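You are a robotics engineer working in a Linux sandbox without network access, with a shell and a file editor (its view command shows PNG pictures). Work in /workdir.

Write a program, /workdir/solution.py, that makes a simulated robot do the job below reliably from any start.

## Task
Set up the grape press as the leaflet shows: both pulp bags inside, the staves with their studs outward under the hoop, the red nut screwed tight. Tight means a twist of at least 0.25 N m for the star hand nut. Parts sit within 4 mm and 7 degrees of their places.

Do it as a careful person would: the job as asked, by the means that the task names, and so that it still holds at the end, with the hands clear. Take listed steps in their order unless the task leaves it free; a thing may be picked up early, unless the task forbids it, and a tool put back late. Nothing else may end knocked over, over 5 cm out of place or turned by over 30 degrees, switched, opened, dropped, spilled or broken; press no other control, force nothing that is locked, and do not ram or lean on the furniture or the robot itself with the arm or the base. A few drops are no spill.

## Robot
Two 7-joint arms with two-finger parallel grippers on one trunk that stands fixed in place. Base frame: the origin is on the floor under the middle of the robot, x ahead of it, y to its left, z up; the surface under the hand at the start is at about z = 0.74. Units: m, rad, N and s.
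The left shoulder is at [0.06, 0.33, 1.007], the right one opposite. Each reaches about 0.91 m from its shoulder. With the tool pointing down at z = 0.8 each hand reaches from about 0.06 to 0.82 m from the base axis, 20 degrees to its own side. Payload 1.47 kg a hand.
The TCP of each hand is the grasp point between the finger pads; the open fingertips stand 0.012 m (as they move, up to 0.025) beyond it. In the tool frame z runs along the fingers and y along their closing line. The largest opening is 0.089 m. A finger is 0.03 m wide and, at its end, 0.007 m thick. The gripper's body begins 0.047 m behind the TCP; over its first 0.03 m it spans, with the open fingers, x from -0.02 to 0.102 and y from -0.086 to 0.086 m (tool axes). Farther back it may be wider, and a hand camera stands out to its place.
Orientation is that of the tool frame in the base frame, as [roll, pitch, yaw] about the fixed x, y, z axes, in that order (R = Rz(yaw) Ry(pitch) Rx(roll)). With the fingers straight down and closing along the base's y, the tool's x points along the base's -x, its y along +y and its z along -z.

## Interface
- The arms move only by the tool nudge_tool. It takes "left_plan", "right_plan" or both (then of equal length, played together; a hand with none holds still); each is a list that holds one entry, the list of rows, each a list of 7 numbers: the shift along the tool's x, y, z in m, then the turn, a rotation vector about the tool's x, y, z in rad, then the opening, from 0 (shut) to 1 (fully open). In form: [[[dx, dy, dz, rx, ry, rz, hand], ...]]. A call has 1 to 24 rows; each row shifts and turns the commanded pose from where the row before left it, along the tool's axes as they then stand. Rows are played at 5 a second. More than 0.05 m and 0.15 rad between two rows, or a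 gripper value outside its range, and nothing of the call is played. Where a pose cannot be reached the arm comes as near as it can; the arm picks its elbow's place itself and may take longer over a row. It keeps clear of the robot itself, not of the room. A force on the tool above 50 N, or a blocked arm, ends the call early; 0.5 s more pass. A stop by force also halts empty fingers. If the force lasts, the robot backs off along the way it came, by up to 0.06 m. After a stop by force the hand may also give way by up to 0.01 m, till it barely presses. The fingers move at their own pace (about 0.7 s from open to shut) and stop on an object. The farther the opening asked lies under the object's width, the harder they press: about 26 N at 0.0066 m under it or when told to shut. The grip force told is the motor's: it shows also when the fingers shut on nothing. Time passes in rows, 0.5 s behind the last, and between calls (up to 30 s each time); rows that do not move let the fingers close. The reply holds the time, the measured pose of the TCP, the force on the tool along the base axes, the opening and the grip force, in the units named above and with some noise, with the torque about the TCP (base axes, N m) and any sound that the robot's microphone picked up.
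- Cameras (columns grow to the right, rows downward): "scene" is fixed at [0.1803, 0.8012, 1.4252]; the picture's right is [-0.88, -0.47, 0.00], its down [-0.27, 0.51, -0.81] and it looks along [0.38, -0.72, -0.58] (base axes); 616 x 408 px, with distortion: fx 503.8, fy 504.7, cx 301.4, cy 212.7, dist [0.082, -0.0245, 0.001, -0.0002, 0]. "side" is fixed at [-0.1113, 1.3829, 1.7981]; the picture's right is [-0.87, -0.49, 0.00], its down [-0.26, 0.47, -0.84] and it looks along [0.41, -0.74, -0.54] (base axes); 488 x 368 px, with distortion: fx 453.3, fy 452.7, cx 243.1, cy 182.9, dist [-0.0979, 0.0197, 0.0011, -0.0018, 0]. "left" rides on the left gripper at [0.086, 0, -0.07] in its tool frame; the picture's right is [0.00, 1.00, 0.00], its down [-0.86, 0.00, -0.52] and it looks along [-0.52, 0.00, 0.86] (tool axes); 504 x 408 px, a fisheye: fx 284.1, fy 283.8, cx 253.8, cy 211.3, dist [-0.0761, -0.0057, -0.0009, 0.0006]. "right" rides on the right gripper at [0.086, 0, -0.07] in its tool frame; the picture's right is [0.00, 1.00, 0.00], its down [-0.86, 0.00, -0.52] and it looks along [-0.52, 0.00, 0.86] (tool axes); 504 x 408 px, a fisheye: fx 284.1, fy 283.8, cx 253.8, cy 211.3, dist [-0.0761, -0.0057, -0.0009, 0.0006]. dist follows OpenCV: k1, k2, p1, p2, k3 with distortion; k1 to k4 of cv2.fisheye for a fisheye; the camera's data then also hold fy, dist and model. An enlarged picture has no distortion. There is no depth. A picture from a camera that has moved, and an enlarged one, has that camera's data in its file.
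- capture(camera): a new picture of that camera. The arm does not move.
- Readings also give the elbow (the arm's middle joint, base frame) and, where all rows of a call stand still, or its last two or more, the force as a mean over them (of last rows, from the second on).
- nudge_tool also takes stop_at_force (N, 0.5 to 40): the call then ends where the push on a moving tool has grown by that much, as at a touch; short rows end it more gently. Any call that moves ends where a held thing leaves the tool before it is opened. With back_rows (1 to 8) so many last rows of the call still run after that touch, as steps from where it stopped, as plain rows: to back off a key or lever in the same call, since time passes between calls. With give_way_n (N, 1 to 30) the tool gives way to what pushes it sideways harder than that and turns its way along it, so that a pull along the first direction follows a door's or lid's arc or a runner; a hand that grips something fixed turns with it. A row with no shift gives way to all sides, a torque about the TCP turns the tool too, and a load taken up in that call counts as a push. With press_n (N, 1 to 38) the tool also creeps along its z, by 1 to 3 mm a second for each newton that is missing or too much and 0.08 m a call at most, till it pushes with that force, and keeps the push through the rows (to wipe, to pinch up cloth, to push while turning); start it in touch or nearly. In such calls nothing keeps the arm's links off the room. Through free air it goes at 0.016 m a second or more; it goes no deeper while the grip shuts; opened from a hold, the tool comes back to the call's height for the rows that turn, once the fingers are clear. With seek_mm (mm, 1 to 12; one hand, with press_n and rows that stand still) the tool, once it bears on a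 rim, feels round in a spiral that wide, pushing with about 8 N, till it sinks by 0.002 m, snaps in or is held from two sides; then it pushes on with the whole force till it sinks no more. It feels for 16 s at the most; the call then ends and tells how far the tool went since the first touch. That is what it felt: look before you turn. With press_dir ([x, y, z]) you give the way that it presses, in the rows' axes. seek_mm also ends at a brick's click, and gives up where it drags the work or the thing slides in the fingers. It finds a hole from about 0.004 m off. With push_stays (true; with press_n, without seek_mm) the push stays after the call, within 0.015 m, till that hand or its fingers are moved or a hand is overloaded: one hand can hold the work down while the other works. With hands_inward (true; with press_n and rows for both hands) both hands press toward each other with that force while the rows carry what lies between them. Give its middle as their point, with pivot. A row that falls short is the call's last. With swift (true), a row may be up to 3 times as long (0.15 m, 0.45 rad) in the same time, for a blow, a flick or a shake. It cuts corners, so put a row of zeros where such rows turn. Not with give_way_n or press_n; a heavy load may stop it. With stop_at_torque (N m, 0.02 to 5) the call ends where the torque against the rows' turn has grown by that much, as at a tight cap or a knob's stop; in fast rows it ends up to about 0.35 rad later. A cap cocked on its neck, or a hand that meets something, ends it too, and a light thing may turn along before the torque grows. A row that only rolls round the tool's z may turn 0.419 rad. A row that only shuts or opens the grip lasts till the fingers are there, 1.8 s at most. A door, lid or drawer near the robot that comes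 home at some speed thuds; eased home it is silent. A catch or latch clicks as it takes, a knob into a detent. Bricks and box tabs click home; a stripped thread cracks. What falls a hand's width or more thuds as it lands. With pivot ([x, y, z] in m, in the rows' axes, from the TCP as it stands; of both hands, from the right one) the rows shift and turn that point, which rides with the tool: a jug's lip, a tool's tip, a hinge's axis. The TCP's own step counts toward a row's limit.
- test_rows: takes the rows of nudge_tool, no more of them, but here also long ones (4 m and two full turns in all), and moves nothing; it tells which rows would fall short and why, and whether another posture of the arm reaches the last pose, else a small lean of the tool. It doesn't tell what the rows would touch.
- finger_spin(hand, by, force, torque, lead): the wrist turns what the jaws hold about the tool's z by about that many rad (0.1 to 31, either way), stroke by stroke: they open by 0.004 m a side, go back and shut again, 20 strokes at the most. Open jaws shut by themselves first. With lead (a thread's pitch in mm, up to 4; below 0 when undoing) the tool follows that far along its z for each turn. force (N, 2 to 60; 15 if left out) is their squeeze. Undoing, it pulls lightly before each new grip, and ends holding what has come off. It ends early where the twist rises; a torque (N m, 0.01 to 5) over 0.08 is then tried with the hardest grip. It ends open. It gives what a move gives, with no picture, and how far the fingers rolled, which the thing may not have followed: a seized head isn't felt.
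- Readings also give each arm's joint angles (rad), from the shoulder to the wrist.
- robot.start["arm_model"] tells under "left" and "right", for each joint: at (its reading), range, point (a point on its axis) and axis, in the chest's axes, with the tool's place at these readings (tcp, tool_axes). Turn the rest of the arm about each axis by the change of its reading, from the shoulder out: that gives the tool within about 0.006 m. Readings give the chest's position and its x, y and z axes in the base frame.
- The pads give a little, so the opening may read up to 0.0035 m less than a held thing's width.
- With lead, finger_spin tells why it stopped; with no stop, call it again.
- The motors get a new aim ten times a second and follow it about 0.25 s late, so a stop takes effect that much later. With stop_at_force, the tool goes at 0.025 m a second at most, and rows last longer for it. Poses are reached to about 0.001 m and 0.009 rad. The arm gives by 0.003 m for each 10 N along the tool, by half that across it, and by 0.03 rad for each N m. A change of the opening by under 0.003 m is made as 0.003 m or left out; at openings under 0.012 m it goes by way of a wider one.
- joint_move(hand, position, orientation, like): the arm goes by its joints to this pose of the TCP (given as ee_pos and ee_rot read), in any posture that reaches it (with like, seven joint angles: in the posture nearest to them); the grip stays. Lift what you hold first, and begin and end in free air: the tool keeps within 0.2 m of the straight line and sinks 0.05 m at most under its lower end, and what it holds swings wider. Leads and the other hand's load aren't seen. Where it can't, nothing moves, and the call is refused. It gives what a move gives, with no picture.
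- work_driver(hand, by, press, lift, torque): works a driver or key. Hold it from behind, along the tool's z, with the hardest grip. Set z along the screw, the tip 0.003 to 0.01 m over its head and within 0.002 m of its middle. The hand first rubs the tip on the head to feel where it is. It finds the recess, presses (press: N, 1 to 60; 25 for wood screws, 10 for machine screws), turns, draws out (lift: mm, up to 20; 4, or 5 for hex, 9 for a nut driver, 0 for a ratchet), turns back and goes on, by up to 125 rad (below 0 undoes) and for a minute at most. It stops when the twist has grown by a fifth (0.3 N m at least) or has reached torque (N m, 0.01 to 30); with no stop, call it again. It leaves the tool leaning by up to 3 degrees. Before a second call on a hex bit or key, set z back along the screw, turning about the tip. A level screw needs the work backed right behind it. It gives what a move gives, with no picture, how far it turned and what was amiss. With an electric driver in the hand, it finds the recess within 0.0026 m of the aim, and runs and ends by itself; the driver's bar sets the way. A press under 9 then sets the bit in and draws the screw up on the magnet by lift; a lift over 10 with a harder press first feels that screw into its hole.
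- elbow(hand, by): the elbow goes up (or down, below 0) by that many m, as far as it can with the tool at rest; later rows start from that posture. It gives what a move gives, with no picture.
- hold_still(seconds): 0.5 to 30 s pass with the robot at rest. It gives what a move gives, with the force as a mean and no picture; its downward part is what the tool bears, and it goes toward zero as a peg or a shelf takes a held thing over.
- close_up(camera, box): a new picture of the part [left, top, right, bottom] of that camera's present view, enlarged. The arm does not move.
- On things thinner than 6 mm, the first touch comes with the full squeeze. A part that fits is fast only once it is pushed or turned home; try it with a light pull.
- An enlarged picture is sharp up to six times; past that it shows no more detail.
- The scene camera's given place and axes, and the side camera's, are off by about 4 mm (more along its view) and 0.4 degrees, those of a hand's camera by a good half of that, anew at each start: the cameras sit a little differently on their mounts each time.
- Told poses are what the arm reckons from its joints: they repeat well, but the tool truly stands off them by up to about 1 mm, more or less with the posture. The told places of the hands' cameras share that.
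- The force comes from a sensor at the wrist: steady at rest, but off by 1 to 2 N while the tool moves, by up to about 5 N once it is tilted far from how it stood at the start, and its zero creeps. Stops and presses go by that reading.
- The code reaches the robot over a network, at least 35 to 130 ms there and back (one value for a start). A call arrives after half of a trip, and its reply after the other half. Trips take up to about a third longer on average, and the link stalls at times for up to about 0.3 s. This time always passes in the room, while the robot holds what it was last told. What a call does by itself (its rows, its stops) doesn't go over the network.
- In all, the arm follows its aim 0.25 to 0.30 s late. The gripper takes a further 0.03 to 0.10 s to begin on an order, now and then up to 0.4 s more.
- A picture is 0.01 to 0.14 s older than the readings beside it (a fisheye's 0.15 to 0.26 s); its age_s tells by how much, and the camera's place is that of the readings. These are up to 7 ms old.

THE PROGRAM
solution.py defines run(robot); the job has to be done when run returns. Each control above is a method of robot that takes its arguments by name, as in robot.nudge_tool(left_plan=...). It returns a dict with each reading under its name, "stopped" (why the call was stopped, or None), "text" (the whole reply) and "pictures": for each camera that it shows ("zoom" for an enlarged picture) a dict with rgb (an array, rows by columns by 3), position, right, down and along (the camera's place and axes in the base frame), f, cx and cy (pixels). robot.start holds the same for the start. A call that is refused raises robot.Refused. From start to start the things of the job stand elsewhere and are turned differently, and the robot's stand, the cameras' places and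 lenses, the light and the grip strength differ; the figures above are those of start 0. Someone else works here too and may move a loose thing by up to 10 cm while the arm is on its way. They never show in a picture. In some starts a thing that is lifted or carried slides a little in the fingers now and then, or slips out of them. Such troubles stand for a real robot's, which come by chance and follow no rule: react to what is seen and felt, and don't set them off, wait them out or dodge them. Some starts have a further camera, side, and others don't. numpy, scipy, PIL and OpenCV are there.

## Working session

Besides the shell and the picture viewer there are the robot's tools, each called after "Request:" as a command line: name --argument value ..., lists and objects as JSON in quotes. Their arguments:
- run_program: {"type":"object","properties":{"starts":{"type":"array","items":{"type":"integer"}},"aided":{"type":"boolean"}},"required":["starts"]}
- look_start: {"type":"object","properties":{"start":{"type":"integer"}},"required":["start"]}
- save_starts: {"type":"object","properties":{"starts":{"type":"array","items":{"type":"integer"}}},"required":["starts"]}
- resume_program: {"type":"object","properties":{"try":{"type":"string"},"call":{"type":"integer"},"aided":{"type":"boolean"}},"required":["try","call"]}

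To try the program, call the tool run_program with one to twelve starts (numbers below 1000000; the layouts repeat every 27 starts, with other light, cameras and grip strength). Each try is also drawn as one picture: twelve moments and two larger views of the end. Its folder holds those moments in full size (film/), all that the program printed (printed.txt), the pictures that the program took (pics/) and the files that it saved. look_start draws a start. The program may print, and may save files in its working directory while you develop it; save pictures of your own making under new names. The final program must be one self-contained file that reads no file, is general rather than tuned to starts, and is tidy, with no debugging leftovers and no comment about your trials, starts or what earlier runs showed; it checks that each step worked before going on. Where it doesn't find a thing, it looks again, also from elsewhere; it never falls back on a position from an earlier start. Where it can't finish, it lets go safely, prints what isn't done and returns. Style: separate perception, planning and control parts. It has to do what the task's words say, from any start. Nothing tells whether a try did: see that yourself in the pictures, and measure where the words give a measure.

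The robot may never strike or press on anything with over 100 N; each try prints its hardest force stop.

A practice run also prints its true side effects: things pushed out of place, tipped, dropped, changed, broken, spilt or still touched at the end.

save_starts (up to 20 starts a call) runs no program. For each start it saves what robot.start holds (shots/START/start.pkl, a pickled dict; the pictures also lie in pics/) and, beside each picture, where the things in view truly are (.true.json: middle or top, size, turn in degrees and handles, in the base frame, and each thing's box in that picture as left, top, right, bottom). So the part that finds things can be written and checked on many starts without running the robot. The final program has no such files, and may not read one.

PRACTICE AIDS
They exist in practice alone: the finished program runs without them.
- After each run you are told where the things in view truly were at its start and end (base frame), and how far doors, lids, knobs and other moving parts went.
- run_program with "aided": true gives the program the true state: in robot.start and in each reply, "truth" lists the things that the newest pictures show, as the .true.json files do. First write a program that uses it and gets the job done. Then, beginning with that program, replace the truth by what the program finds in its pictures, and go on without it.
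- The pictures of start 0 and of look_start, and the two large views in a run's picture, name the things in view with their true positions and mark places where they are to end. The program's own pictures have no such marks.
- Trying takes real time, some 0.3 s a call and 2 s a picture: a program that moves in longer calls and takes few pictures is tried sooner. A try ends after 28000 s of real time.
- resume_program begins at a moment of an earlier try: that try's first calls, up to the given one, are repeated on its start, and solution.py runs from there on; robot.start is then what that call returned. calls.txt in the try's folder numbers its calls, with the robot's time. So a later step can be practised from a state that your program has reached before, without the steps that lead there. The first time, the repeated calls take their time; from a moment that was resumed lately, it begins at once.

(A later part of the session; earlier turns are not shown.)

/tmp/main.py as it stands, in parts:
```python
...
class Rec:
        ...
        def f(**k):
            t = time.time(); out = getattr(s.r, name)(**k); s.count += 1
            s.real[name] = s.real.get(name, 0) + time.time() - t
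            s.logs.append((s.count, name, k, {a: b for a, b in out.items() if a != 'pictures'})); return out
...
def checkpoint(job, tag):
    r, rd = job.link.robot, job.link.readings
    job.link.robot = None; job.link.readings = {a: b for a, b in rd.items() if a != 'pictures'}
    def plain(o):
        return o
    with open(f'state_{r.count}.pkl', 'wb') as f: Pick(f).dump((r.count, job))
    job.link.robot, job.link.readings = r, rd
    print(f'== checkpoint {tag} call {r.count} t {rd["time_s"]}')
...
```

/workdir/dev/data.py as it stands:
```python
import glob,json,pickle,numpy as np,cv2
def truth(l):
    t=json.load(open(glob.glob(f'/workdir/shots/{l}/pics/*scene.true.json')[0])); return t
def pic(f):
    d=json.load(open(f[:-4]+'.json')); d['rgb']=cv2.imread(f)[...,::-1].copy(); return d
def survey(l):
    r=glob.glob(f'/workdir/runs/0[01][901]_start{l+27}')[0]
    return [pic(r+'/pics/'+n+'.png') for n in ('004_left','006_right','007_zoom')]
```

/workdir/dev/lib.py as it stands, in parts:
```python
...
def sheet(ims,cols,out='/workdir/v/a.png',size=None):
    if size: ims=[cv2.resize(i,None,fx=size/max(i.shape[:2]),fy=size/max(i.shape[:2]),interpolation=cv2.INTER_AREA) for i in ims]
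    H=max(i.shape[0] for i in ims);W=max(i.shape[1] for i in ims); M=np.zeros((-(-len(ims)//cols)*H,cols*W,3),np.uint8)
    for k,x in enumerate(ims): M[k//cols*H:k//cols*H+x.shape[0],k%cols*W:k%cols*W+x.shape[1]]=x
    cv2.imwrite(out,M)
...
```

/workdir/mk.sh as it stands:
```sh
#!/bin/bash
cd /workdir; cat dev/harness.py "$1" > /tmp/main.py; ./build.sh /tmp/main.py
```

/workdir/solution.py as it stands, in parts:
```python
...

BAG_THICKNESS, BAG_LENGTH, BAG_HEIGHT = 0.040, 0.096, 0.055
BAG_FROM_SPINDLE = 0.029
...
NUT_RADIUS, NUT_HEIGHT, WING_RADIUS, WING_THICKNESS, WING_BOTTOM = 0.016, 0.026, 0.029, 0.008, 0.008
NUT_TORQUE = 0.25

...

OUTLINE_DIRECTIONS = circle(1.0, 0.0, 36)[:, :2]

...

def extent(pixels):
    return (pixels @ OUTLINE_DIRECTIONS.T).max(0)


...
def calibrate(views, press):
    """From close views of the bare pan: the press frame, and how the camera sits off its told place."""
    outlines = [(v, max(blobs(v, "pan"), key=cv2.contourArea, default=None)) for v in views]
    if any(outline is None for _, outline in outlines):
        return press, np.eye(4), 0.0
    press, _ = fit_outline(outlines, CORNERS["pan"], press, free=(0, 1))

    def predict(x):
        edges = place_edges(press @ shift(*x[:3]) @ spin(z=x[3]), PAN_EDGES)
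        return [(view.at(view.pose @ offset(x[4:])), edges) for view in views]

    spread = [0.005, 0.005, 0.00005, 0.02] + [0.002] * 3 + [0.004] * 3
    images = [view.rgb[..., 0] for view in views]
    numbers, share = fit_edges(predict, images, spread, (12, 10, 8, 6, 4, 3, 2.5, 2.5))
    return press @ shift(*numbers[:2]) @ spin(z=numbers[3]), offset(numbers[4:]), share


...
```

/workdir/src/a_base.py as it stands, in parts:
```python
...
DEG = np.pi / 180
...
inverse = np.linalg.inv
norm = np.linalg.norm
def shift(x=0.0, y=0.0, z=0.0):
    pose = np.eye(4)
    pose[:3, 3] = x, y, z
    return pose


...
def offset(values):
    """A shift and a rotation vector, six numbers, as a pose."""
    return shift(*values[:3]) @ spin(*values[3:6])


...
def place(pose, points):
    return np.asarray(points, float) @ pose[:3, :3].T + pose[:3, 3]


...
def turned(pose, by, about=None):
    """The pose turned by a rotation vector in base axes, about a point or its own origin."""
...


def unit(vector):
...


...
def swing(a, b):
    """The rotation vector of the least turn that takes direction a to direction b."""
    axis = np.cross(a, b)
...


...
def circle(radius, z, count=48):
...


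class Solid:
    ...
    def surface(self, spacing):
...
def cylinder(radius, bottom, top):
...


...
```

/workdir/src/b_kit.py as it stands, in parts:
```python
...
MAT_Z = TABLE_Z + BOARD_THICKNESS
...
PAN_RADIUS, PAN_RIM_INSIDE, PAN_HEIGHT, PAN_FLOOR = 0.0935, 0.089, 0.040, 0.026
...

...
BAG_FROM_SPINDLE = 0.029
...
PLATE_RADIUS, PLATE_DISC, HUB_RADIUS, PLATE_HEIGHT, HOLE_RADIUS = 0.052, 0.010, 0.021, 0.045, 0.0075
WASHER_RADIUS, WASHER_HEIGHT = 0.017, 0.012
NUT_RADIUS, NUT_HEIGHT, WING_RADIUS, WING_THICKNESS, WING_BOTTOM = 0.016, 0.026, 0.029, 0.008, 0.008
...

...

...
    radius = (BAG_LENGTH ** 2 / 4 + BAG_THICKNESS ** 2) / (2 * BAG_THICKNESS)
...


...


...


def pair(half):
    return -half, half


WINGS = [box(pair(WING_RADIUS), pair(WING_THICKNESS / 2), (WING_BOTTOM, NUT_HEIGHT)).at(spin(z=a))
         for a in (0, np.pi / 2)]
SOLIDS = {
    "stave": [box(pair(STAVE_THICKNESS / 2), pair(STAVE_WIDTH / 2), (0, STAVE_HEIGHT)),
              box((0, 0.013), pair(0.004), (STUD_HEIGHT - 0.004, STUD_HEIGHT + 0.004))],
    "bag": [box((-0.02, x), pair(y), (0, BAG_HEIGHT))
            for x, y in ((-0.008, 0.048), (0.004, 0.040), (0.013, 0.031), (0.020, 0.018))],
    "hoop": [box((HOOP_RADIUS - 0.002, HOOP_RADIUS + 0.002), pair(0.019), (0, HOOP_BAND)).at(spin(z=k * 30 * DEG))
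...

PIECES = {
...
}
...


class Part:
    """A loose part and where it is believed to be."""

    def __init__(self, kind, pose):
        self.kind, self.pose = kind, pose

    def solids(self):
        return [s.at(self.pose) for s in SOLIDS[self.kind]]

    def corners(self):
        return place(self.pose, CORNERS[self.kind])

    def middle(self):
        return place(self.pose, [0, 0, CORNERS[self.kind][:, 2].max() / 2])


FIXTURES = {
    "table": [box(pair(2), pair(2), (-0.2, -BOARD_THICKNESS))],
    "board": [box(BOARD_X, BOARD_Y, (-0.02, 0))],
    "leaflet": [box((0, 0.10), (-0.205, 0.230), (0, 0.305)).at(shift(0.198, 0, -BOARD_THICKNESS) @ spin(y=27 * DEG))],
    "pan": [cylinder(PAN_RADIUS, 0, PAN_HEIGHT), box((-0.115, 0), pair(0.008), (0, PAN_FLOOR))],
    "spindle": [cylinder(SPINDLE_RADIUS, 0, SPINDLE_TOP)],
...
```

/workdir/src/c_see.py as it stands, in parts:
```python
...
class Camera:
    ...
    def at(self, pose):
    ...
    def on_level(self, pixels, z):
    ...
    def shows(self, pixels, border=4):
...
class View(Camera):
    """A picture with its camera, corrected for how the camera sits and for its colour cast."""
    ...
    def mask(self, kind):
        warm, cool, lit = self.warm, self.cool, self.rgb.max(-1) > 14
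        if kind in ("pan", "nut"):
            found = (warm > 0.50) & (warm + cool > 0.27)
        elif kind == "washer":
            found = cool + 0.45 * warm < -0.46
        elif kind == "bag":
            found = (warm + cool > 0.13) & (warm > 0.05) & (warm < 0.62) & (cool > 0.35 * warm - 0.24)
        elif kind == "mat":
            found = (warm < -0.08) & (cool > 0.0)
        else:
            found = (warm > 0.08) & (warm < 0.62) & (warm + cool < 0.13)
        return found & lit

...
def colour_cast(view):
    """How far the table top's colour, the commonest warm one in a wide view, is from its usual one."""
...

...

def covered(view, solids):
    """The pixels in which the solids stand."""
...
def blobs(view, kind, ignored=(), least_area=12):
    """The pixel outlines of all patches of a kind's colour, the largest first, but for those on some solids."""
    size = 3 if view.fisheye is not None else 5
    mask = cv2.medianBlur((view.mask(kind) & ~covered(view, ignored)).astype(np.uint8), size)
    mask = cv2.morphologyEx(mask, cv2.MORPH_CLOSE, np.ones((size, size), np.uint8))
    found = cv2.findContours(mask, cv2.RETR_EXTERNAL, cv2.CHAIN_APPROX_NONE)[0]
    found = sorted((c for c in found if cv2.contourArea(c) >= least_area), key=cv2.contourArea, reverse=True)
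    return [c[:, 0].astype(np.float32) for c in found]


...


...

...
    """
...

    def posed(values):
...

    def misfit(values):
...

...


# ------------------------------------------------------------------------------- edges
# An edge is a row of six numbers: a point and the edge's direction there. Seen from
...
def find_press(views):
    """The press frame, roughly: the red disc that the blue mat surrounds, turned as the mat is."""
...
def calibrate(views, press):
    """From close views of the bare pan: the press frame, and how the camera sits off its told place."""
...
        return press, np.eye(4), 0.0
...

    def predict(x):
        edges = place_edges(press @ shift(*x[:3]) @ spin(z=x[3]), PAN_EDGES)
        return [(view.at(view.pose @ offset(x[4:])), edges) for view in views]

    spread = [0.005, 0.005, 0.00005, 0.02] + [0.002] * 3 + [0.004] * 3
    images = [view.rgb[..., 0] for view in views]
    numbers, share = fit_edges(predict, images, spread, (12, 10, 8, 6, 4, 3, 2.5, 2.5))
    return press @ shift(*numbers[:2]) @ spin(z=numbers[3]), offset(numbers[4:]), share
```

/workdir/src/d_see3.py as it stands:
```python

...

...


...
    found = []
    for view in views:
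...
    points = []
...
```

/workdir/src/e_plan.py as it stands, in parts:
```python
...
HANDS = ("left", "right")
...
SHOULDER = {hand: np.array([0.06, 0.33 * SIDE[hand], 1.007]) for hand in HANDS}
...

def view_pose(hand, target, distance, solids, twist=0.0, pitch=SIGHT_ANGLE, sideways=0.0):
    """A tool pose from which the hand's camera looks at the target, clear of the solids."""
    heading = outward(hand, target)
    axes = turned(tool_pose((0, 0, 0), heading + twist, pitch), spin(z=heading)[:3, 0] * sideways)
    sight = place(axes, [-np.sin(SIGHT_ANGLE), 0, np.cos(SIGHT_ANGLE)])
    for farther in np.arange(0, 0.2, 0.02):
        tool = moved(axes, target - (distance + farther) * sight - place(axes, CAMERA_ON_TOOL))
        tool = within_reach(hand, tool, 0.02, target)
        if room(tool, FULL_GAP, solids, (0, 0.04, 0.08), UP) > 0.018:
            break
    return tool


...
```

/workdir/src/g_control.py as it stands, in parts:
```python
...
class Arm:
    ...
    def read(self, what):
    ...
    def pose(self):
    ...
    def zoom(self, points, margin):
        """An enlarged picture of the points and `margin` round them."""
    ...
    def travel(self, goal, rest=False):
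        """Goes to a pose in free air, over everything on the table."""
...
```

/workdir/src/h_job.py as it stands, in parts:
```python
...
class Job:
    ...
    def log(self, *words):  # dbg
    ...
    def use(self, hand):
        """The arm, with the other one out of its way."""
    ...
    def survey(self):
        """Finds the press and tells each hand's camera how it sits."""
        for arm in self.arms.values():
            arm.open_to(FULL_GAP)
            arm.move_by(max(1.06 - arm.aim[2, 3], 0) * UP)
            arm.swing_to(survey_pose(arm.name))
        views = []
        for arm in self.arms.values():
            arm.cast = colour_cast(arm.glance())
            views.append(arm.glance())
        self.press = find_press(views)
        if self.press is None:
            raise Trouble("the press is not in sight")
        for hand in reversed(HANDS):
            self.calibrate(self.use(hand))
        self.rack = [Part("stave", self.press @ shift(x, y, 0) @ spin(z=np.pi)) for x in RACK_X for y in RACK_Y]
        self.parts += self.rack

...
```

```bash
cd /workdir && python3 - <<'E'
s=open('src/c_see.py').read()
a=s.index('def extent(pixels)'); b=s.index('# ------------------------------------------------------------------------------- edges')
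s=s[:a]+'''def free_rays(view, outline, hiding=(), count=120):
    """Lines of sight to points of an outline, but for those at the picture's border or behind some solids."""
    hidden = cv2.dilate(covered(view, hiding).astype(np.uint8), np.ones((9, 9), np.uint8))
    outline = outline[view.shows(outline, 2) & (hidden[tuple(outline[:, ::-1].astype(int).T)] == 0)]
    return view.rays(outline[::len(outline) // count + 1])


def fit_outline(sightings, pieces, pose, spread, rounds=30):
    """Fits a body, made of convex pieces, to lines of sight that graze it, given with their views.

    `spread` tells how far the pose may be off, along and about the body's own axes.
    Gives the pose and the mean misfit in m.
    """
    middle = (np.vstack(pieces).min(0) + np.vstack(pieces).max(0)) / 2
    spread, planes = np.maximum(spread, 1e-7), []
    for view, rays in sightings:
        eye = turned(view.pose, swing(view.pose[:3, 2], unit(place(pose, middle) - view.pose[:3, 3])))
        local = rays @ eye[:3, :3]
        planes.append((inverse(eye), local[:, :2] / local[:, 2:] @ OUTLINE_DIRECTIONS.T,
                       norm(place(pose, middle) - eye[:3, 3])))

    def posed(values):
        return pose @ shift(*middle) @ offset(values * spread) @ shift(*-middle)

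    def misfit(values):
        body, gaps = posed(values), []
        for to_eye, seen, distance in planes:
            corners = [place(to_eye @ body, piece) for piece in pieces]
            extents = [(c[:, :2] / np.maximum(c[:, 2:], 0.01) @ OUTLINE_DIRECTIONS.T).max(0) for c in corners]
            gaps.append(distance * np.min([(seen - extent).max(1) for extent in extents], 0))
        return np.concatenate(gaps)

    values = np.zeros(6)
    for scale in (0.004, 0.0006):
        values = least_squares(lambda x: np.append(misfit(x) / scale, 0.0005 * x / scale), values, loss="cauchy",
                               max_nfev=rounds // 2, ftol=1e-3, diff_step=None).x
    return posed(values), np.minimum(np.abs(misfit(values)), 0.004).mean()


'''+s[b:]
s=s.replace("OUTLINE_DIRECTIONS = circle(1.0, 0.0, 36)[:, :2]","OUTLINE_DIRECTIONS = circle(1.0, 0.0, 120)[:, :2]")
s=s.replace('''    outlines = [(v, max(blobs(v, "pan"), key=cv2.contourArea, default=None)) for v in views]
    if any(outline is None for _, outline in outlines):
        return press, np.eye(4), 0.0
    press, _ = fit_outline(outlines, CORNERS["pan"], press, free=(0, 1))
''','''    sightings = [(view, free_rays(view, outline)) for view in views for outline in blobs(view, "pan")[:1]]
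    if not sightings:
        return press, np.eye(4), 0.0
    press, _ = fit_outline(sightings, PIECES["pan"], press, [0.02, 0.02, 0, 0, 0, 0])
''')
open('src/c_see.py','w').write(s)

s=open('src/b_kit.py').read()
a=s.index('def bag_corners'); b=s.index('def pair(half)')
s=s[:a]+'''def bag_corners(inset, z):
    """The outline of a bag at one height: a half round with its edges cut off by `inset`."""
    radius = (BAG_LENGTH ** 2 / 4 + BAG_THICKNESS ** 2) / (2 * BAG_THICKNESS)
    arc = np.linspace(-1, 1, 21) * np.arccos((radius - BAG_THICKNESS + inset) / (radius - inset))
    return np.array([[(radius - inset) * np.cos(a) - radius + BAG_THICKNESS / 2, (radius - inset) * np.sin(a), z]
                     for a in arc])


def rounded(solid, radius):
    """Points on a box with rounded edges."""
    core = np.array(list(itertools.product((1, -1), repeat=3))) * (solid.half - radius)
    ways = unit(np.array([way for way in itertools.product((0, 1), repeat=3) if any(way)], float))
    return place(solid.pose, np.vstack([corner + radius * np.sign(corner) * ways for corner in core]))


def drum(radius, bottom, top):
    return np.vstack([circle(radius, bottom), circle(radius, top)])


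'''+s[b:]
a=s.index('CORNERS = {'); b=s.index('class Part')
s=s[:a]+'''PIECES = {
    "pan": [drum(PAN_RADIUS, 0.012, PAN_HEIGHT)],
    "stave": [SOLIDS["stave"][0].surface(1.0)],
    "bag": [np.vstack([bag_corners(BAG_BEVEL, 0), bag_corners(0, BAG_BEVEL),
                       bag_corners(0, BAG_HEIGHT - BAG_BEVEL), bag_corners(BAG_BEVEL, BAG_HEIGHT)])],
    "hoop": [s.surface(1.0) for s in SOLIDS["hoop"]],
    "plate": [drum(PLATE_RADIUS, 0, PLATE_DISC), drum(HUB_RADIUS, 0, PLATE_HEIGHT)],
    "washer": [drum(WASHER_RADIUS, 0, WASHER_HEIGHT)],
    "nut": [drum(NUT_RADIUS, 0, NUT_HEIGHT)] + [rounded(wing, WING_ROUNDING) for wing in WINGS],
}
CORNERS = {kind: np.vstack(pieces) for kind, pieces in PIECES.items()}


'''+s[b:]
s=s.replace("BAG_THICKNESS, BAG_LENGTH, BAG_HEIGHT = 0.040, 0.096, 0.055","BAG_THICKNESS, BAG_LENGTH, BAG_HEIGHT, BAG_BEVEL = 0.040, 0.096, 0.055, 0.004")
s=s.replace("NUT_TORQUE = 0.25","WING_ROUNDING, NUT_TORQUE = 0.003, 0.25")
open('src/b_kit.py','w').write(s)

open('src/d_see3.py','w').write('''

# -------------------------------------------------------------------------- loose parts

APPARENT_AREA = {"bag": 0.0035, "plate": 0.0085, "washer": 0.00065, "nut": 0.0011}


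def spot(views, kind, press, ignored):
    """Where wide views show patches of a kind's colour and size, the likeliest first."""
    found = []
    for view in views:
        for outline in blobs(view, kind, ignored):
            point = view.on_level(outline.mean(0), MAT_Z + CORNERS[kind][:, 2].max() / 2)
            sight = point - view.pose[:3, 3]
            area = cv2.contourArea(outline) * (norm(sight) / view.focal[0]) ** 2
            doubt = abs(np.log(area / APPARENT_AREA[kind])) + 1 + unit(sight)[2]
            x, y, _ = place(inverse(press), point)
            if doubt < 1.0 and -0.42 < x < 0.34 and abs(y) < 0.62:
                found.append((doubt, point))
    points = []
    for _, point in sorted(found, key=lambda one: one[0]):
        if all(norm(point - other) > 0.04 for other in points):
            points.append(point)
    return points
''')
E
cd dev; cat > t5.py <<'E'
from lib import *
ims=[]
for l in range(27):
    P=survey(l); V=[]
    for p in P[:2]:
        v=View(p); V.append(View(p,cast=colour_cast(v)))
    press=find_press(V)
    ign=[s.at(press) for s in FIXTURES['leaflet']+[cylinder(PAN_RADIUS+.025,0,PAN_HEIGHT)]]
    print(l,[(k,[(p-press[:3,3])[:2].round(2).tolist() for p in spot(V,k,press,ign)]) for k in ('bag','washer','nut')])
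    if l%3==0:
        v=V[1]; ims.append(cv2.applyColorMap(np.clip((v.warm-.1)*600,0,255).astype(np.uint8),cv2.COLORMAP_JET)[60:330,:400])
sheet(ims,3)
E
python3 t5.py | tr -d ' '
```

```text
0[('bag',[[0.12,0.19],[-0.01,0.46]]),('washer',[[0.07,-0.25]]),('nut',[[0.19,-0.28]])]
1[('bag',[[0.12,0.18],[0.19,0.35]]),('washer',[[0.07,-0.39]]),('nut',[[0.15,-0.34]])]
2[('bag',[[0.11,0.32],[0.14,0.06]]),('washer',[[0.18,-0.37]]),('nut',[[0.11,-0.42]])]
3[('bag',[[0.14,0.35],[0.1,0.21]]),('washer',[[0.19,-0.28]]),('nut',[[0.1,-0.4]])]
4[('bag',[[0.17,0.32],[0.12,0.17]]),('washer',[[0.05,-0.4]]),('nut',[[0.21,-0.32]])]
5[('bag',[[0.12,0.17],[0.12,0.46]]),('washer',[[0.08,-0.25]]),('nut',[[0.1,-0.42]])]
6[('bag',[[0.15,0.35],[0.13,0.2]]),('washer',[[0.19,-0.3]]),('nut',[[0.17,-0.38]])]
7[('bag',[[0.11,0.19],[0.03,0.39]]),('washer',[[0.23,-0.26]]),('nut',[[0.15,-0.39]])]
8[('bag',[[0.1,0.18],[0.19,0.33]]),('washer',[[0.17,-0.24]]),('nut',[[0.19,-0.34]])]
9[('bag',[[0.1,0.2],[0.2,0.3]]),('washer',[[0.15,-0.26]]),('nut',[[0.13,-0.41]])]
10[('bag',[[0.09,0.37],[0.14,0.17]]),('washer',[[0.18,-0.26]]),('nut',[[0.12,-0.4]])]
11[('bag',[[0.16,0.36],[0.11,0.18]]),('washer',[[0.09,-0.36]]),('nut',[[0.21,-0.28]])]
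12[('bag',[[0.15,0.3],[0.14,0.04]]),('washer',[[0.09,-0.25]]),('nut',[[0.2,-0.33]])]
13[('bag',[[0.13,0.14],[0.22,0.36],[0.22,0.32]]),('washer',[[0.09,-0.36]]),('nut',[[0.2,-0.3]])]
14[('bag',[[0.09,0.19],[0.15,0.37],[0.1,-0.23]]),('washer',[[0.11,-0.43]]),('nut',[[0.1,-0.23]])]
15[('bag',[[0.17,0.31],[0.15,0.15]]),('washer',[[0.14,-0.4]]),('nut',[[0.22,-0.28]])]
16[('bag',[[0.11,0.17],[0.16,0.38],[0.12,-0.29]]),('washer',[[0.05,-0.46]]),('nut',[[0.12,-0.29]])]
17[('bag',[[0.14,0.22],[0.07,0.4]]),('washer',[[0.19,-0.34]]),('nut',[[0.11,-0.42]])]
18[('bag',[[0.15,0.04],[0.1,0.28]]),('washer',[[0.17,-0.25]]),('nut',[[0.11,-0.4]])]
19[('bag',[[0.13,0.41],[0.12,0.18]]),('washer',[[0.21,-0.27]]),('nut',[[0.11,-0.41]])]
20[('bag',[[0.16,0.38],[0.15,0.12]]),('washer',[[0.17,-0.26]]),('nut',[[0.2,-0.33]])]
21[('bag',[[0.11,0.32],[0.15,0.05]]),('washer',[[0.16,-0.25]]),('nut',[[0.11,-0.4]])]
22[('bag',[[0.09,0.16],[0.18,0.35]]),('washer',[[0.11,-0.41]]),('nut',[[0.21,-0.33]])]
23[('bag',[[0.1,0.19],[0.2,0.33]]),('washer',[[0.15,-0.4]]),('nut',[[0.05,-0.41]])]
24[('bag',[[0.12,0.39],[0.09,0.19]]),('washer',[[0.16,-0.41]]),('nut',[[0.21,-0.32]])]
25[('bag',[[0.09,0.31],[0.15,0.02],[0.11,-0.3]]),('washer',[[0.19,-0.34]]),('nut',[[0.12,-0.3]])]
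26[('bag',[[0.14,0.39],[0.11,0.25]]),('washer',[[0.22,-0.26]]),('nut',[[0.11,-0.43]])]
```

View /workdir/v/a.png

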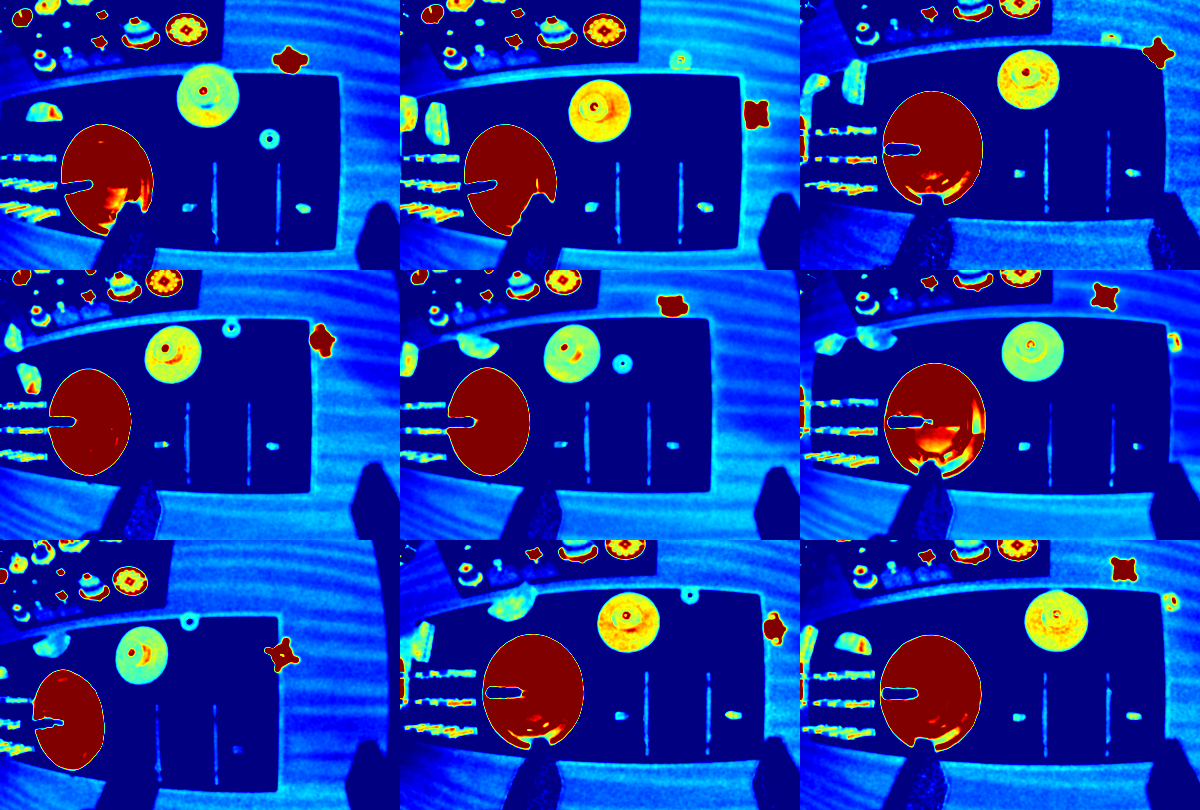

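```bash
cd /workdir && python3 - <<'E'
s=open('src/c_see.py').read()
s=s.replace('''        elif kind == "mat":''','''        elif kind == "plate":
            found = (warm > 0.28) & (warm < 0.62) & (warm + cool < 0.13) & (cool + 0.45 * warm > -0.46)
        elif kind == "mat":''')
s=s.replace("size = 3 if view.fisheye is not None else 5",'size = 3 if view.fisheye is not None and kind in ("washer", "nut") else 5')
open('src/c_see.py','w').write(s)
s=open('src/e_plan.py').read()
s=s.replace('''def view_pose(hand''','''def nearer_hand(point):
    return min(HANDS, key=lambda hand: norm(point - SHOULDER[hand]))


def view_pose(hand''')
open('src/e_plan.py','w').write(s)
E
cat > dev/m_b.py <<'E'
def main(robot):
    job = Job(robot); job.survey(); checkpoint(job, 'survey')
    ign = [s.at(job.press) for s in FIXTURES['leaflet'] + [cylinder(PAN_RADIUS + .025, 0, PAN_HEIGHT)]]
    found = []
    for kind, n in (('bag', 2), ('plate', 1), ('washer', 1), ('nut', 1)):
        found += [(kind, p) for p in spot(job.wide, kind, job.press, ign)[:n]]
    found.append(('hoop', place(job.press, [-0.035, -0.24, 0.02])))
    found.sort(key=lambda f: nearer_hand(f[1]))
    out = []
    for kind, p in found:
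        arm = job.use(nearer_hand(p)); ns = []
        r = norm(CORNERS[kind][:, :2], axis=1).max()
        for side in (-18, 18):
            arm.travel(view_pose(arm.name, p, 0.27, job.solids(), sideways=side * DEG), rest=True)
            arm.zoom(p[None], r + 0.025); ns.append(robot.count)
        out.append((kind, p, ns))
    job.found = out; checkpoint(job, 'looked')
E
sed -i 's/        self.press = find_press(views)/        self.press, self.wide = find_press(views), views/' src/h_job.py; ./mk.sh dev/m_b.py
```

```text
(no output)
```

Request:
run_program --starts '[54,55,59,62,67,69,70,77]'

```text
start 54: the program ran to its end; ended at 96 s after 56 calls; force stops 0; side effects: none; picture: runs/015_start54/film.png
truly, at the start (base frame, m): grape press pan middle [0.595, -0.02, 0.831], turned -90.0 degrees; grape pulp bag middle [0.598, 0.419, 0.766], turned -168.0 degrees; grape pulp bag middle [0.732, 0.145, 0.779], turned -90.0 degrees; press stave middle [0.526, 0.3, 0.799], turned -90.0 degrees; press stave middle [0.526, 0.245, 0.799], turned -90.0 degrees; press stave middle [0.526, 0.19, 0.799], turned -90.0 degrees; press stave middle [0.526, 0.135, 0.799], turned -90.0 degrees; press stave middle [0.581, 0.3, 0.799], turned -90.0 degrees; press stave middle [0.581, 0.245, 0.799], turned -90.0 degrees; press stave middle [0.581, 0.19, 0.799], turned -90.0 degrees; press stave middle [0.581, 0.135, 0.799], turned -90.0 degrees; press stave middle [0.636, 0.3, 0.799], turned -90.0 degrees; press stave middle [0.636, 0.245, 0.799], turned -90.0 degrees; press stave middle [0.636, 0.19, 0.799], turned -90.0 degrees; press stave middle [0.636, 0.135, 0.799], turned -90.0 degrees; press hoop middle [0.57, -0.26, 0.778], turned -90.0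 degrees
truly, at the end (base frame, m): grape press pan middle [0.595, -0.02, 0.831], turned -90.0 degrees; grape pulp bag middle [0.598, 0.419, 0.766], turned -168.0 degrees; grape pulp bag middle [0.732, 0.145, 0.779], turned -90.0 degrees; press stave middle [0.526, 0.3, 0.799], turned -90.0 degrees; press stave middle [0.526, 0.245, 0.799], turned -90.0 degrees; press stave middle [0.526, 0.19, 0.799], turned -90.0 degrees; press stave middle [0.526, 0.135, 0.799], turned -90.0 degrees; press stave middle [0.581, 0.3, 0.799], turned -90.0 degrees; press stave middle [0.581, 0.245, 0.799], turned -90.0 degrees; press stave middle [0.581, 0.19, 0.799], turned -90.0 degrees; press stave middle [0.581, 0.135, 0.799], turned -90.0 degrees; press stave middle [0.636, 0.3, 0.799], turned -90.0 degrees; press stave middle [0.636, 0.245, 0.799], turned -90.0 degrees; press stave middle [0.636, 0.19, 0.799], turned -90.0 degrees; press stave middle [0.636, 0.135, 0.799], turned -90.0 degrees; press hoop middle [0.57, -0.26, 0.778], turned -90.0 degrees
[25s #16] calibrated right [ 0.6044 -0.0193  0.752 ] -0.16 [-0.9  0.4 -0.8] [-1.9 -0.3  1.9] 0.88
   elbow reset [ 1.182  0.126 -0.613  2.161  0.187  0.358 -0.14 ]
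[44s #25] calibrated left [ 0.6051 -0.0194  0.752 ] 0.09 [0.3 0.6 3.4] [ 0.2  3.4 -1.5] 0.87
== checkpoint survey call 25 t 44.4
   elbow reset [ 0.67  -0.136 -1.018  2.346  0.503  0.541 -0.529]
   elbow reset [ 0.616 -0.785 -0.744  2.365 -0.569  1.267  0.379]
   elbow reset [-0.789  0.579  0.949  1.806 -0.169  0.578 -0.012]
== checkpoint looked call 56 t 95.8
real 182 {'nudge_tool': 125, 'joint_move': 25, 'hold_still': 2, 'capture': 6, 'close_up': 23}

start 55: the program ran to its end; ended at 94 s after 54 calls; force stops 0; side effects: none; picture: runs/015_start55/film.png
truly, at the start (base frame, m): grape press pan middle [0.596, 0.0, 0.831], turned -90.0 degrees; grape pulp bag middle [0.8, 0.333, 0.778], turned -180.0 degrees; grape pulp bag middle [0.733, 0.165, 0.779], turned -90.0 degrees; press stave middle [0.527, 0.32, 0.799], turned -90.0 degrees; press stave middle [0.527, 0.265, 0.799], turned -90.0 degrees; press stave middle [0.527, 0.21, 0.799], turned -90.0 degrees; press stave middle [0.527, 0.155, 0.799], turned -90.0 degrees; press stave middle [0.582, 0.32, 0.799], turned -90.0 degrees; press stave middle [0.582, 0.265, 0.799], turned -90.0 degrees; press stave middle [0.582, 0.21, 0.799], turned -90.0 degrees; press stave middle [0.582, 0.155, 0.799], turned -90.0 degrees; press stave middle [0.637, 0.32, 0.799], turned -90.0 degrees; press stave middle [0.637, 0.265, 0.799], turned -90.0 degrees; press stave middle [0.637, 0.21, 0.799], turned -90.0 degrees; press stave middle [0.637, 0.155, 0.799], turned -90.0 degrees; press hoop middle [0.572, -0.24, 0.778], turned -90.0 degrees
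truly, at the end (base frame, m): grape press pan middle [0.596, 0.0, 0.831], turned -90.0 degrees; grape pulp bag middle [0.8, 0.333, 0.778], turned -180.0 degrees; grape pulp bag middle [0.733, 0.165, 0.779], turned -90.0 degrees; press stave middle [0.527, 0.32, 0.799], turned -90.0 degrees; press stave middle [0.527, 0.265, 0.799], turned -90.0 degrees; press stave middle [0.527, 0.21, 0.799], turned -90.0 degrees; press stave middle [0.527, 0.155, 0.799], turned -90.0 degrees; press stave middle [0.582, 0.32, 0.799], turned -90.0 degrees; press stave middle [0.582, 0.265, 0.799], turned -90.0 degrees; press stave middle [0.582, 0.21, 0.799], turned -90.0 degrees; press stave middle [0.582, 0.155, 0.799], turned -90.0 degrees; press stave middle [0.637, 0.32, 0.799], turned -90.0 degrees; press stave middle [0.637, 0.265, 0.799], turned -90.0 degrees; press stave middle [0.637, 0.21, 0.799], turned -90.0 degrees; press stave middle [0.637, 0.155, 0.799], turned -90.0 degrees; press hoop middle [0.572, -0.24, 0.778], turned -90.0 degrees
[26s #16] calibrated right [ 0.6063 -0.0005  0.752 ] 0.25 [ 2.  -1.7  0.5] [-0.6  2.3  1.8] 0.86
[42s #23] calibrated left [ 0.606  -0.0004  0.752 ] 0.17 [ 1.4 -1.7  4.9] [-1.2 -1.5  0. ] 0.9
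== checkpoint survey call 23 t 42.2
   elbow reset [ 1.1    0.665 -0.745  1.293  0.286  1.264  1.084]
   elbow reset [ 0.63  -0.794 -0.747  2.365 -0.583  1.276  0.393]
   elbow reset [-0.171  0.412  0.681  1.822 -0.923  0.789  0.702]
== checkpoint looked call 54 t 94.0
real 171 {'nudge_tool': 116, 'joint_move': 23, 'hold_still': 1, 'capture': 6, 'close_up': 23}

start 59: the program ran to its end; ended at 92 s after 53 calls; force stops 0; side effects: none; picture: runs/015_start59/film.png
truly, at the start (base frame, m): grape press pan middle [0.645, -0.07, 0.831], turned -90.0 degrees; grape pulp bag middle [0.777, 0.381, 0.76], turned 0.0 degrees; grape pulp bag middle [0.782, 0.095, 0.779], turned -90.0 degrees; press stave middle [0.576, 0.25, 0.799], turned -90.0 degrees; press stave middle [0.576, 0.195, 0.799], turned -90.0 degrees; press stave middle [0.576, 0.14, 0.799], turned -90.0 degrees; press stave middle [0.576, 0.085, 0.799], turned -90.0 degrees; press stave middle [0.631, 0.25, 0.799], turned -90.0 degrees; press stave middle [0.631, 0.195, 0.799], turned -90.0 degrees; press stave middle [0.631, 0.14, 0.799], turned -90.0 degrees; press stave middle [0.631, 0.085, 0.799], turned -90.0 degrees; press stave middle [0.686, 0.25, 0.799], turned -90.0 degrees; press stave middle [0.686, 0.195, 0.799], turned -90.0 degrees; press stave middle [0.686, 0.14, 0.799], turned -90.0 degrees; press stave middle [0.686, 0.085, 0.799], turned -90.0 degrees; press hoop middle [0.62, -0.31, 0.778], turned -90.0 degrees
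truly, at the end (base frame, m): grape press pan middle [0.645, -0.07, 0.831], turned -90.0 degrees; grape pulp bag middle [0.777, 0.381, 0.76], turned 0.0 degrees; grape pulp bag middle [0.782, 0.095, 0.779], turned -90.0 degrees; press stave middle [0.576, 0.25, 0.799], turned -90.0 degrees; press stave middle [0.576, 0.195, 0.799], turned -90.0 degrees; press stave middle [0.576, 0.14, 0.799], turned -90.0 degrees; press stave middle [0.576, 0.085, 0.799], turned -90.0 degrees; press stave middle [0.631, 0.25, 0.799], turned -90.0 degrees; press stave middle [0.631, 0.195, 0.799], turned -90.0 degrees; press stave middle [0.631, 0.14, 0.799], turned -90.0 degrees; press stave middle [0.631, 0.085, 0.799], turned -90.0 degrees; press stave middle [0.686, 0.25, 0.799], turned -90.0 degrees; press stave middle [0.686, 0.195, 0.799], turned -90.0 degrees; press stave middle [0.686, 0.14, 0.799], turned -90.0 degrees; press stave middle [0.686, 0.085, 0.799], turned -90.0 degrees; press hoop middle [0.62, -0.31, 0.778], turned -90.0 degrees
[26s #16] calibrated right [ 0.6551 -0.0685  0.752 ] -0.0 [1.6 1.5 0.7] [-3.5  2.3  1. ] 0.88
   elbow reset [ 0.845  0.689 -0.625  1.203  0.23   1.292  1.119]
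[45s #26] calibrated left [ 0.6555 -0.0692  0.752 ] 0.23 [-3.3 -1.7  4. ] [ 0.9 -1.6  1.6] 0.84
== checkpoint survey call 26 t 45.1
   elbow reset [ 1.014  0.922 -0.799  0.901  0.463  1.354  1.073]
== checkpoint looked call 53 t 91.8
real 175 {'nudge_tool': 126, 'joint_move': 18, 'hold_still': 2, 'capture': 7, 'close_up': 21}

start 62: the program ran to its end; ended at 86 s after 53 calls; force stops 0; side effects: none; picture: runs/015_start62/film.png
truly, at the start (base frame, m): grape press pan middle [0.644, -0.159, 0.831], turned -90.0 degrees; grape pulp bag middle [0.849, 0.157, 0.778], turned 120.0 degrees; grape pulp bag middle [0.764, 0.014, 0.779], turned -95.0 degrees; press stave middle [0.575, 0.161, 0.799], turned -90.0 degrees; press stave middle [0.575, 0.106, 0.799], turned -90.0 degrees; press stave middle [0.575, 0.051, 0.799], turned -90.0 degrees; press stave middle [0.575, -0.004, 0.799], turned -90.0 degrees; press stave middle [0.63, 0.161, 0.799], turned -90.0 degrees; press stave middle [0.63, 0.106, 0.799], turned -90.0 degrees; press stave middle [0.63, 0.051, 0.799], turned -90.0 degrees; press stave middle [0.63, -0.004, 0.799], turned -90.0 degrees; press stave middle [0.685, 0.161, 0.799], turned -90.0 degrees; press stave middle [0.685, 0.106, 0.799], turned -90.0 degrees; press stave middle [0.685, 0.051, 0.799], turned -90.0 degrees; press stave middle [0.685, -0.004, 0.799], turned -90.0 degrees; press hoop middle [0.62, -0.399, 0.778], turned -90.0 degrees
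truly, at the end (base frame, m): grape press pan middle [0.644, -0.159, 0.831], turned -90.0 degrees; grape pulp bag middle [0.849, 0.157, 0.778], turned 120.0 degrees; grape pulp bag middle [0.764, 0.014, 0.779], turned -95.0 degrees; press stave middle [0.575, 0.161, 0.799], turned -90.0 degrees; press stave middle [0.575, 0.106, 0.799], turned -90.0 degrees; press stave middle [0.575, 0.051, 0.799], turned -90.0 degrees; press stave middle [0.575, -0.004, 0.799], turned -90.0 degrees; press stave middle [0.63, 0.161, 0.799], turned -90.0 degrees; press stave middle [0.63, 0.106, 0.799], turned -90.0 degrees; press stave middle [0.63, 0.051, 0.799], turned -90.0 degrees; press stave middle [0.63, -0.004, 0.799], turned -90.0 degrees; press stave middle [0.685, 0.161, 0.799], turned -90.0 degrees; press stave middle [0.685, 0.106, 0.799], turned -90.0 degrees; press stave middle [0.685, 0.051, 0.799], turned -90.0 degrees; press stave middle [0.685, -0.004, 0.799], turned -90.0 degrees; press hoop middle [0.62, -0.399, 0.778], turned -90.0 degrees
[24s #16] calibrated right [ 0.6537 -0.1594  0.752 ] 0.38 [ 1.7  0.2 -3.5] [ 0.4  4.9 -2.2] 0.9
   elbow reset [ 0.798  0.541 -0.604  1.422  0.141  1.201  1.155]
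[43s #26] calibrated left [ 0.6528 -0.1595  0.752 ] 0.14 [-2.7  2.4 -2.3] [-2.4 -2.4  1.5] 0.93
== checkpoint survey call 26 t 42.8
   elbow reset [ 1.115  0.949 -0.81   0.911  0.51   1.208  1.079]
== checkpoint looked call 53 t 86.1
real 170 {'nudge_tool': 120, 'joint_move': 18, 'hold_still': 2, 'capture': 7, 'close_up': 22}

start 67: the program ran to its end; ended at 91 s after 55 calls; force stops 0; side effects: none; picture: runs/015_start67/film.png
truly, at the start (base frame, m): grape press pan middle [0.645, -0.07, 0.831], turned -90.0 degrees; grape pulp bag middle [0.896, 0.288, 0.76], turned 84.0 degrees; grape pulp bag middle [0.79, 0.066, 0.779], turned -5.0 degrees; press stave middle [0.576, 0.25, 0.799], turned -90.0 degrees; press stave middle [0.576, 0.195, 0.799], turned -90.0 degrees; press stave middle [0.576, 0.14, 0.799], turned -90.0 degrees; press stave middle [0.576, 0.085, 0.799], turned -90.0 degrees; press stave middle [0.631, 0.25, 0.799], turned -90.0 degrees; press stave middle [0.631, 0.195, 0.799], turned -90.0 degrees; press stave middle [0.631, 0.14, 0.799], turned -90.0 degrees; press stave middle [0.631, 0.085, 0.799], turned -90.0 degrees; press stave middle [0.686, 0.25, 0.799], turned -90.0 degrees; press stave middle [0.686, 0.195, 0.799], turned -90.0 degrees; press stave middle [0.686, 0.14, 0.799], turned -90.0 degrees; press stave middle [0.686, 0.085, 0.799], turned -90.0 degrees; press hoop middle [0.62, -0.31, 0.778], turned -90.0 degrees
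truly, at the end (base frame, m): grape press pan middle [0.645, -0.07, 0.831], turned -90.0 degrees; grape pulp bag middle [0.896, 0.288, 0.76], turned 84.0 degrees; grape pulp bag middle [0.79, 0.066, 0.779], turned -5.0 degrees; press stave middle [0.576, 0.25, 0.799], turned -90.0 degrees; press stave middle [0.576, 0.195, 0.799], turned -90.0 degrees; press stave middle [0.576, 0.14, 0.799], turned -90.0 degrees; press stave middle [0.576, 0.085, 0.799], turned -90.0 degrees; press stave middle [0.631, 0.25, 0.799], turned -90.0 degrees; press stave middle [0.631, 0.195, 0.799], turned -90.0 degrees; press stave middle [0.631, 0.14, 0.799], turned -90.0 degrees; press stave middle [0.631, 0.085, 0.799], turned -90.0 degrees; press stave middle [0.686, 0.25, 0.799], turned -90.0 degrees; press stave middle [0.686, 0.195, 0.799], turned -90.0 degrees; press stave middle [0.686, 0.14, 0.799], turned -90.0 degrees; press stave middle [0.686, 0.085, 0.799], turned -90.0 degrees; press hoop middle [0.62, -0.31, 0.778], turned -90.0 degrees
[24s #16] calibrated right [ 0.6545 -0.0702  0.752 ] 0.36 [-2.  -2.1 -2.6] [-1.5 -0.9 -0.3] 0.91
   elbow reset [ 0.853  0.67  -0.613  1.23   0.216  1.272  1.127]
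   elbow reset [ 1.211  0.4   -0.674  1.852  0.489  0.483 -0.328]
[46s #28] calibrated left [ 0.6561 -0.0704  0.752 ] 0.19 [ 0.9 -0.7  0.1] [ 1.4 -0.1 -3.2] 0.91
== checkpoint survey call 28 t 46.4
   elbow reset [-0.264  0.731  0.653  1.4   -0.086  0.723 -0.061]
== checkpoint looked call 55 t 91.2
real 167 {'nudge_tool': 121, 'joint_move': 21, 'hold_still': 2, 'capture': 4, 'close_up': 19}

start 69: the program ran to its end; ended at 91 s after 53 calls; force stops 0; side effects: none; picture: runs/015_start69/film.png
truly, at the start (base frame, m): grape press pan middle [0.641, -0.075, 0.831], turned -90.0 degrees; grape pulp bag middle [0.815, 0.228, 0.779], turned 93.0 degrees; grape pulp bag middle [0.805, 0.069, 0.779], turned 74.0 degrees; press stave middle [0.575, 0.246, 0.799], turned -90.0 degrees; press stave middle [0.574, 0.191, 0.799], turned -90.0 degrees; press stave middle [0.574, 0.136, 0.799], turned -90.0 degrees; press stave middle [0.574, 0.081, 0.799], turned -90.0 degrees; press stave middle [0.63, 0.245, 0.799], turned -90.0 degrees; press stave middle [0.629, 0.19, 0.799], turned -90.0 degrees; press stave middle [0.629, 0.135, 0.799], turned -90.0 degrees; press stave middle [0.629, 0.08, 0.799], turned -90.0 degrees; press stave middle [0.685, 0.245, 0.799], turned -90.0 degrees; press stave middle [0.684, 0.19, 0.799], turned -90.0 degrees; press stave middle [0.684, 0.135, 0.799], turned -90.0 degrees; press stave middle [0.684, 0.08, 0.799], turned -90.0 degrees; press hoop middle [0.614, -0.315, 0.778], turned -90.0 degrees
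truly, at the end (base frame, m): grape press pan middle [0.641, -0.075, 0.831], turned -90.0 degrees; grape pulp bag middle [0.815, 0.228, 0.779], turned 93.0 degrees; grape pulp bag middle [0.805, 0.069, 0.779], turned 74.0 degrees; press stave middle [0.575, 0.246, 0.799], turned -90.0 degrees; press stave middle [0.574, 0.191, 0.799], turned -90.0 degrees; press stave middle [0.574, 0.136, 0.799], turned -90.0 degrees; press stave middle [0.574, 0.081, 0.799], turned -90.0 degrees; press stave middle [0.63, 0.245, 0.799], turned -90.0 degrees; press stave middle [0.629, 0.19, 0.799], turned -90.0 degrees; press stave middle [0.629, 0.135, 0.799], turned -90.0 degrees; press stave middle [0.629, 0.08, 0.799], turned -90.0 degrees; press stave middle [0.685, 0.245, 0.799], turned -90.0 degrees; press stave middle [0.684, 0.19, 0.799], turned -90.0 degrees; press stave middle [0.684, 0.135, 0.799], turned -90.0 degrees; press stave middle [0.684, 0.08, 0.799], turned -90.0 degrees; press hoop middle [0.614, -0.315, 0.778], turned -90.0 degrees
[25s #16] calibrated right [ 0.6514 -0.0753  0.752 ] -0.34 [ 0.7 -1.1 -2.8] [-0.7  3.4 -1.7] 0.89
   elbow reset [ 0.859  0.642 -0.604  1.272  0.195  1.251  1.134]
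[45s #26] calibrated left [ 0.6513 -0.0746  0.752 ] -0.15 [ 0.5 -1.7  2.2] [-1.5  2.7 -2.6] 0.89
== checkpoint survey call 26 t 44.9
   elbow reset [ 1.012  0.927 -0.791  0.881  0.461  1.365  1.072]
== checkpoint looked call 53 t 91.1
real 168 {'nudge_tool': 118, 'joint_move': 18, 'hold_still': 2, 'capture': 5, 'close_up': 24}

start 70: the program ran to its end; ended at 91 s after 54 calls; force stops 0; side effects: none; picture: runs/015_start70/film.png
truly, at the start (base frame, m): grape press pan middle [0.645, 0.13, 0.831], turned -90.0 degrees; grape pulp bag middle [0.819, 0.51, 0.779], turned -111.0 degrees; grape pulp bag middle [0.765, 0.296, 0.779], turned 169.0 degrees; press stave middle [0.576, 0.45, 0.799], turned -90.0 degrees; press stave middle [0.576, 0.395, 0.799], turned -90.0 degrees; press stave middle [0.576, 0.34, 0.799], turned -90.0 degrees; press stave middle [0.576, 0.285, 0.799], turned -90.0 degrees; press stave middle [0.631, 0.45, 0.799], turned -90.0 degrees; press stave middle [0.631, 0.395, 0.799], turned -90.0 degrees; press stave middle [0.631, 0.34, 0.799], turned -90.0 degrees; press stave middle [0.631, 0.285, 0.799], turned -90.0 degrees; press stave middle [0.686, 0.45, 0.799], turned -90.0 degrees; press stave middle [0.686, 0.395, 0.799], turned -90.0 degrees; press stave middle [0.686, 0.34, 0.799], turned -90.0 degrees; press stave middle [0.686, 0.285, 0.799], turned -90.0 degrees; press hoop middle [0.62, -0.11, 0.778], turned -90.0 degrees
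truly, at the end (base frame, m): grape press pan middle [0.645, 0.13, 0.831], turned -90.0 degrees; grape pulp bag middle [0.819, 0.51, 0.779], turned -111.0 degrees; grape pulp bag middle [0.765, 0.296, 0.779], turned 169.0 degrees; press stave middle [0.576, 0.45, 0.799], turned -90.0 degrees; press stave middle [0.576, 0.395, 0.799], turned -90.0 degrees; press stave middle [0.576, 0.34, 0.799], turned -90.0 degrees; press stave middle [0.576, 0.285, 0.799], turned -90.0 degrees; press stave middle [0.631, 0.45, 0.799], turned -90.0 degrees; press stave middle [0.631, 0.395, 0.799], turned -90.0 degrees; press stave middle [0.631, 0.34, 0.799], turned -90.0 degrees; press stave middle [0.631, 0.285, 0.799], turned -90.0 degrees; press stave middle [0.686, 0.45, 0.799], turned -90.0 degrees; press stave middle [0.686, 0.395, 0.799], turned -90.0 degrees; press stave middle [0.686, 0.34, 0.799], turned -90.0 degrees; press stave middle [0.686, 0.285, 0.799], turned -90.0 degrees; press hoop middle [0.62, -0.11, 0.778], turned -90.0 degrees
[24s #16] calibrated right [0.6543 0.1306 0.752 ] 0.42 [-0.   2.3  0.1] [-1.7 -1.4 -3.3] 0.95
   elbow reset [ 1.04   0.054 -0.716  2.239  0.087  0.339 -0.065]
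[42s #25] calibrated left [0.6554 0.1302 0.752 ] 0.23 [-2.4 -0.2 -1. ] [-3.2  2.   1.2] 0.92
== checkpoint survey call 25 t 42.5
   elbow reset [ 0.744 -0.874 -0.806  2.354 -0.665  1.34   0.466]
   elbow reset [-0.414  0.834  0.925  1.438 -0.394  0.731  0.108]
== checkpoint looked call 54 t 90.7
real 172 {'nudge_tool': 122, 'joint_move': 22, 'hold_still': 2, 'capture': 5, 'close_up': 20}

start 77: the program ran to its end; ended at 93 s after 56 calls; force stops 0; side effects: none; picture: runs/015_start77/film.png
truly, at the start (base frame, m): grape press pan middle [0.641, -0.013, 0.831], turned -90.0 degrees; grape pulp bag middle [0.856, 0.325, 0.776], turned 29.0 degrees; grape pulp bag middle [0.754, 0.173, 0.779], turned -122.0 degrees; press stave middle [0.572, 0.307, 0.799], turned -90.0 degrees; press stave middle [0.572, 0.252, 0.799], turned -90.0 degrees; press stave middle [0.572, 0.197, 0.799], turned -90.0 degrees; press stave middle [0.572, 0.142, 0.799], turned -90.0 degrees; press stave middle [0.627, 0.307, 0.799], turned -90.0 degrees; press stave middle [0.627, 0.252, 0.799], turned -90.0 degrees; press stave middle [0.627, 0.197, 0.799], turned -90.0 degrees; press stave middle [0.627, 0.142, 0.799], turned -90.0 degrees; press stave middle [0.682, 0.307, 0.799], turned -90.0 degrees; press stave middle [0.682, 0.252, 0.799], turned -90.0 degrees; press stave middle [0.682, 0.197, 0.799], turned -90.0 degrees; press stave middle [0.682, 0.142, 0.799], turned -90.0 degrees; press hoop middle [0.616, -0.253, 0.778], turned -90.0 degrees
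truly, at the end (base frame, m): grape press pan middle [0.641, -0.013, 0.831], turned -90.0 degrees; grape pulp bag middle [0.856, 0.325, 0.776], turned 29.0 degrees; grape pulp bag middle [0.754, 0.173, 0.779], turned -122.0 degrees; press stave middle [0.572, 0.307, 0.799], turned -90.0 degrees; press stave middle [0.572, 0.252, 0.799], turned -90.0 degrees; press stave middle [0.572, 0.197, 0.799], turned -90.0 degrees; press stave middle [0.572, 0.142, 0.799], turned -90.0 degrees; press stave middle [0.627, 0.307, 0.799], turned -90.0 degrees; press stave middle [0.627, 0.252, 0.799], turned -90.0 degrees; press stave middle [0.627, 0.197, 0.799], turned -90.0 degrees; press stave middle [0.627, 0.142, 0.799], turned -90.0 degrees; press stave middle [0.682, 0.307, 0.799], turned -90.0 degrees; press stave middle [0.682, 0.252, 0.799], turned -90.0 degrees; press stave middle [0.682, 0.197, 0.799], turned -90.0 degrees; press stave middle [0.682, 0.142, 0.799], turned -90.0 degrees; press hoop middle [0.616, -0.253, 0.778], turned -90.0 degrees
[25s #16] calibrated right [ 0.6511 -0.012   0.752 ] 0.18 [ 1.8  0.1 -2.1] [-4.9  0.9 -0.8] 0.9
   elbow reset [ 1.152  0.265 -0.649  2.009  0.361  0.414 -0.258]
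   elbow reset [ 1.187  0.194 -0.696  1.944  0.241  0.532 -0.169]
[45s #27] calibrated left [ 0.6526 -0.0128  0.752 ] 0.08 [-0.7 -1.4  5.9] [ 0.2  1.2 -0.6] 0.8
== checkpoint survey call 27 t 45.4
   elbow reset [ 0.656 -0.81  -0.766  2.36  -0.599  1.288  0.401]
   elbow reset [-0.668  0.665  0.902  1.67  -0.23   0.625  0.024]
== checkpoint looked call 56 t 93.0
real 163 {'nudge_tool': 114, 'joint_move': 21, 'hold_still': 1, 'capture': 5, 'close_up': 21}
```

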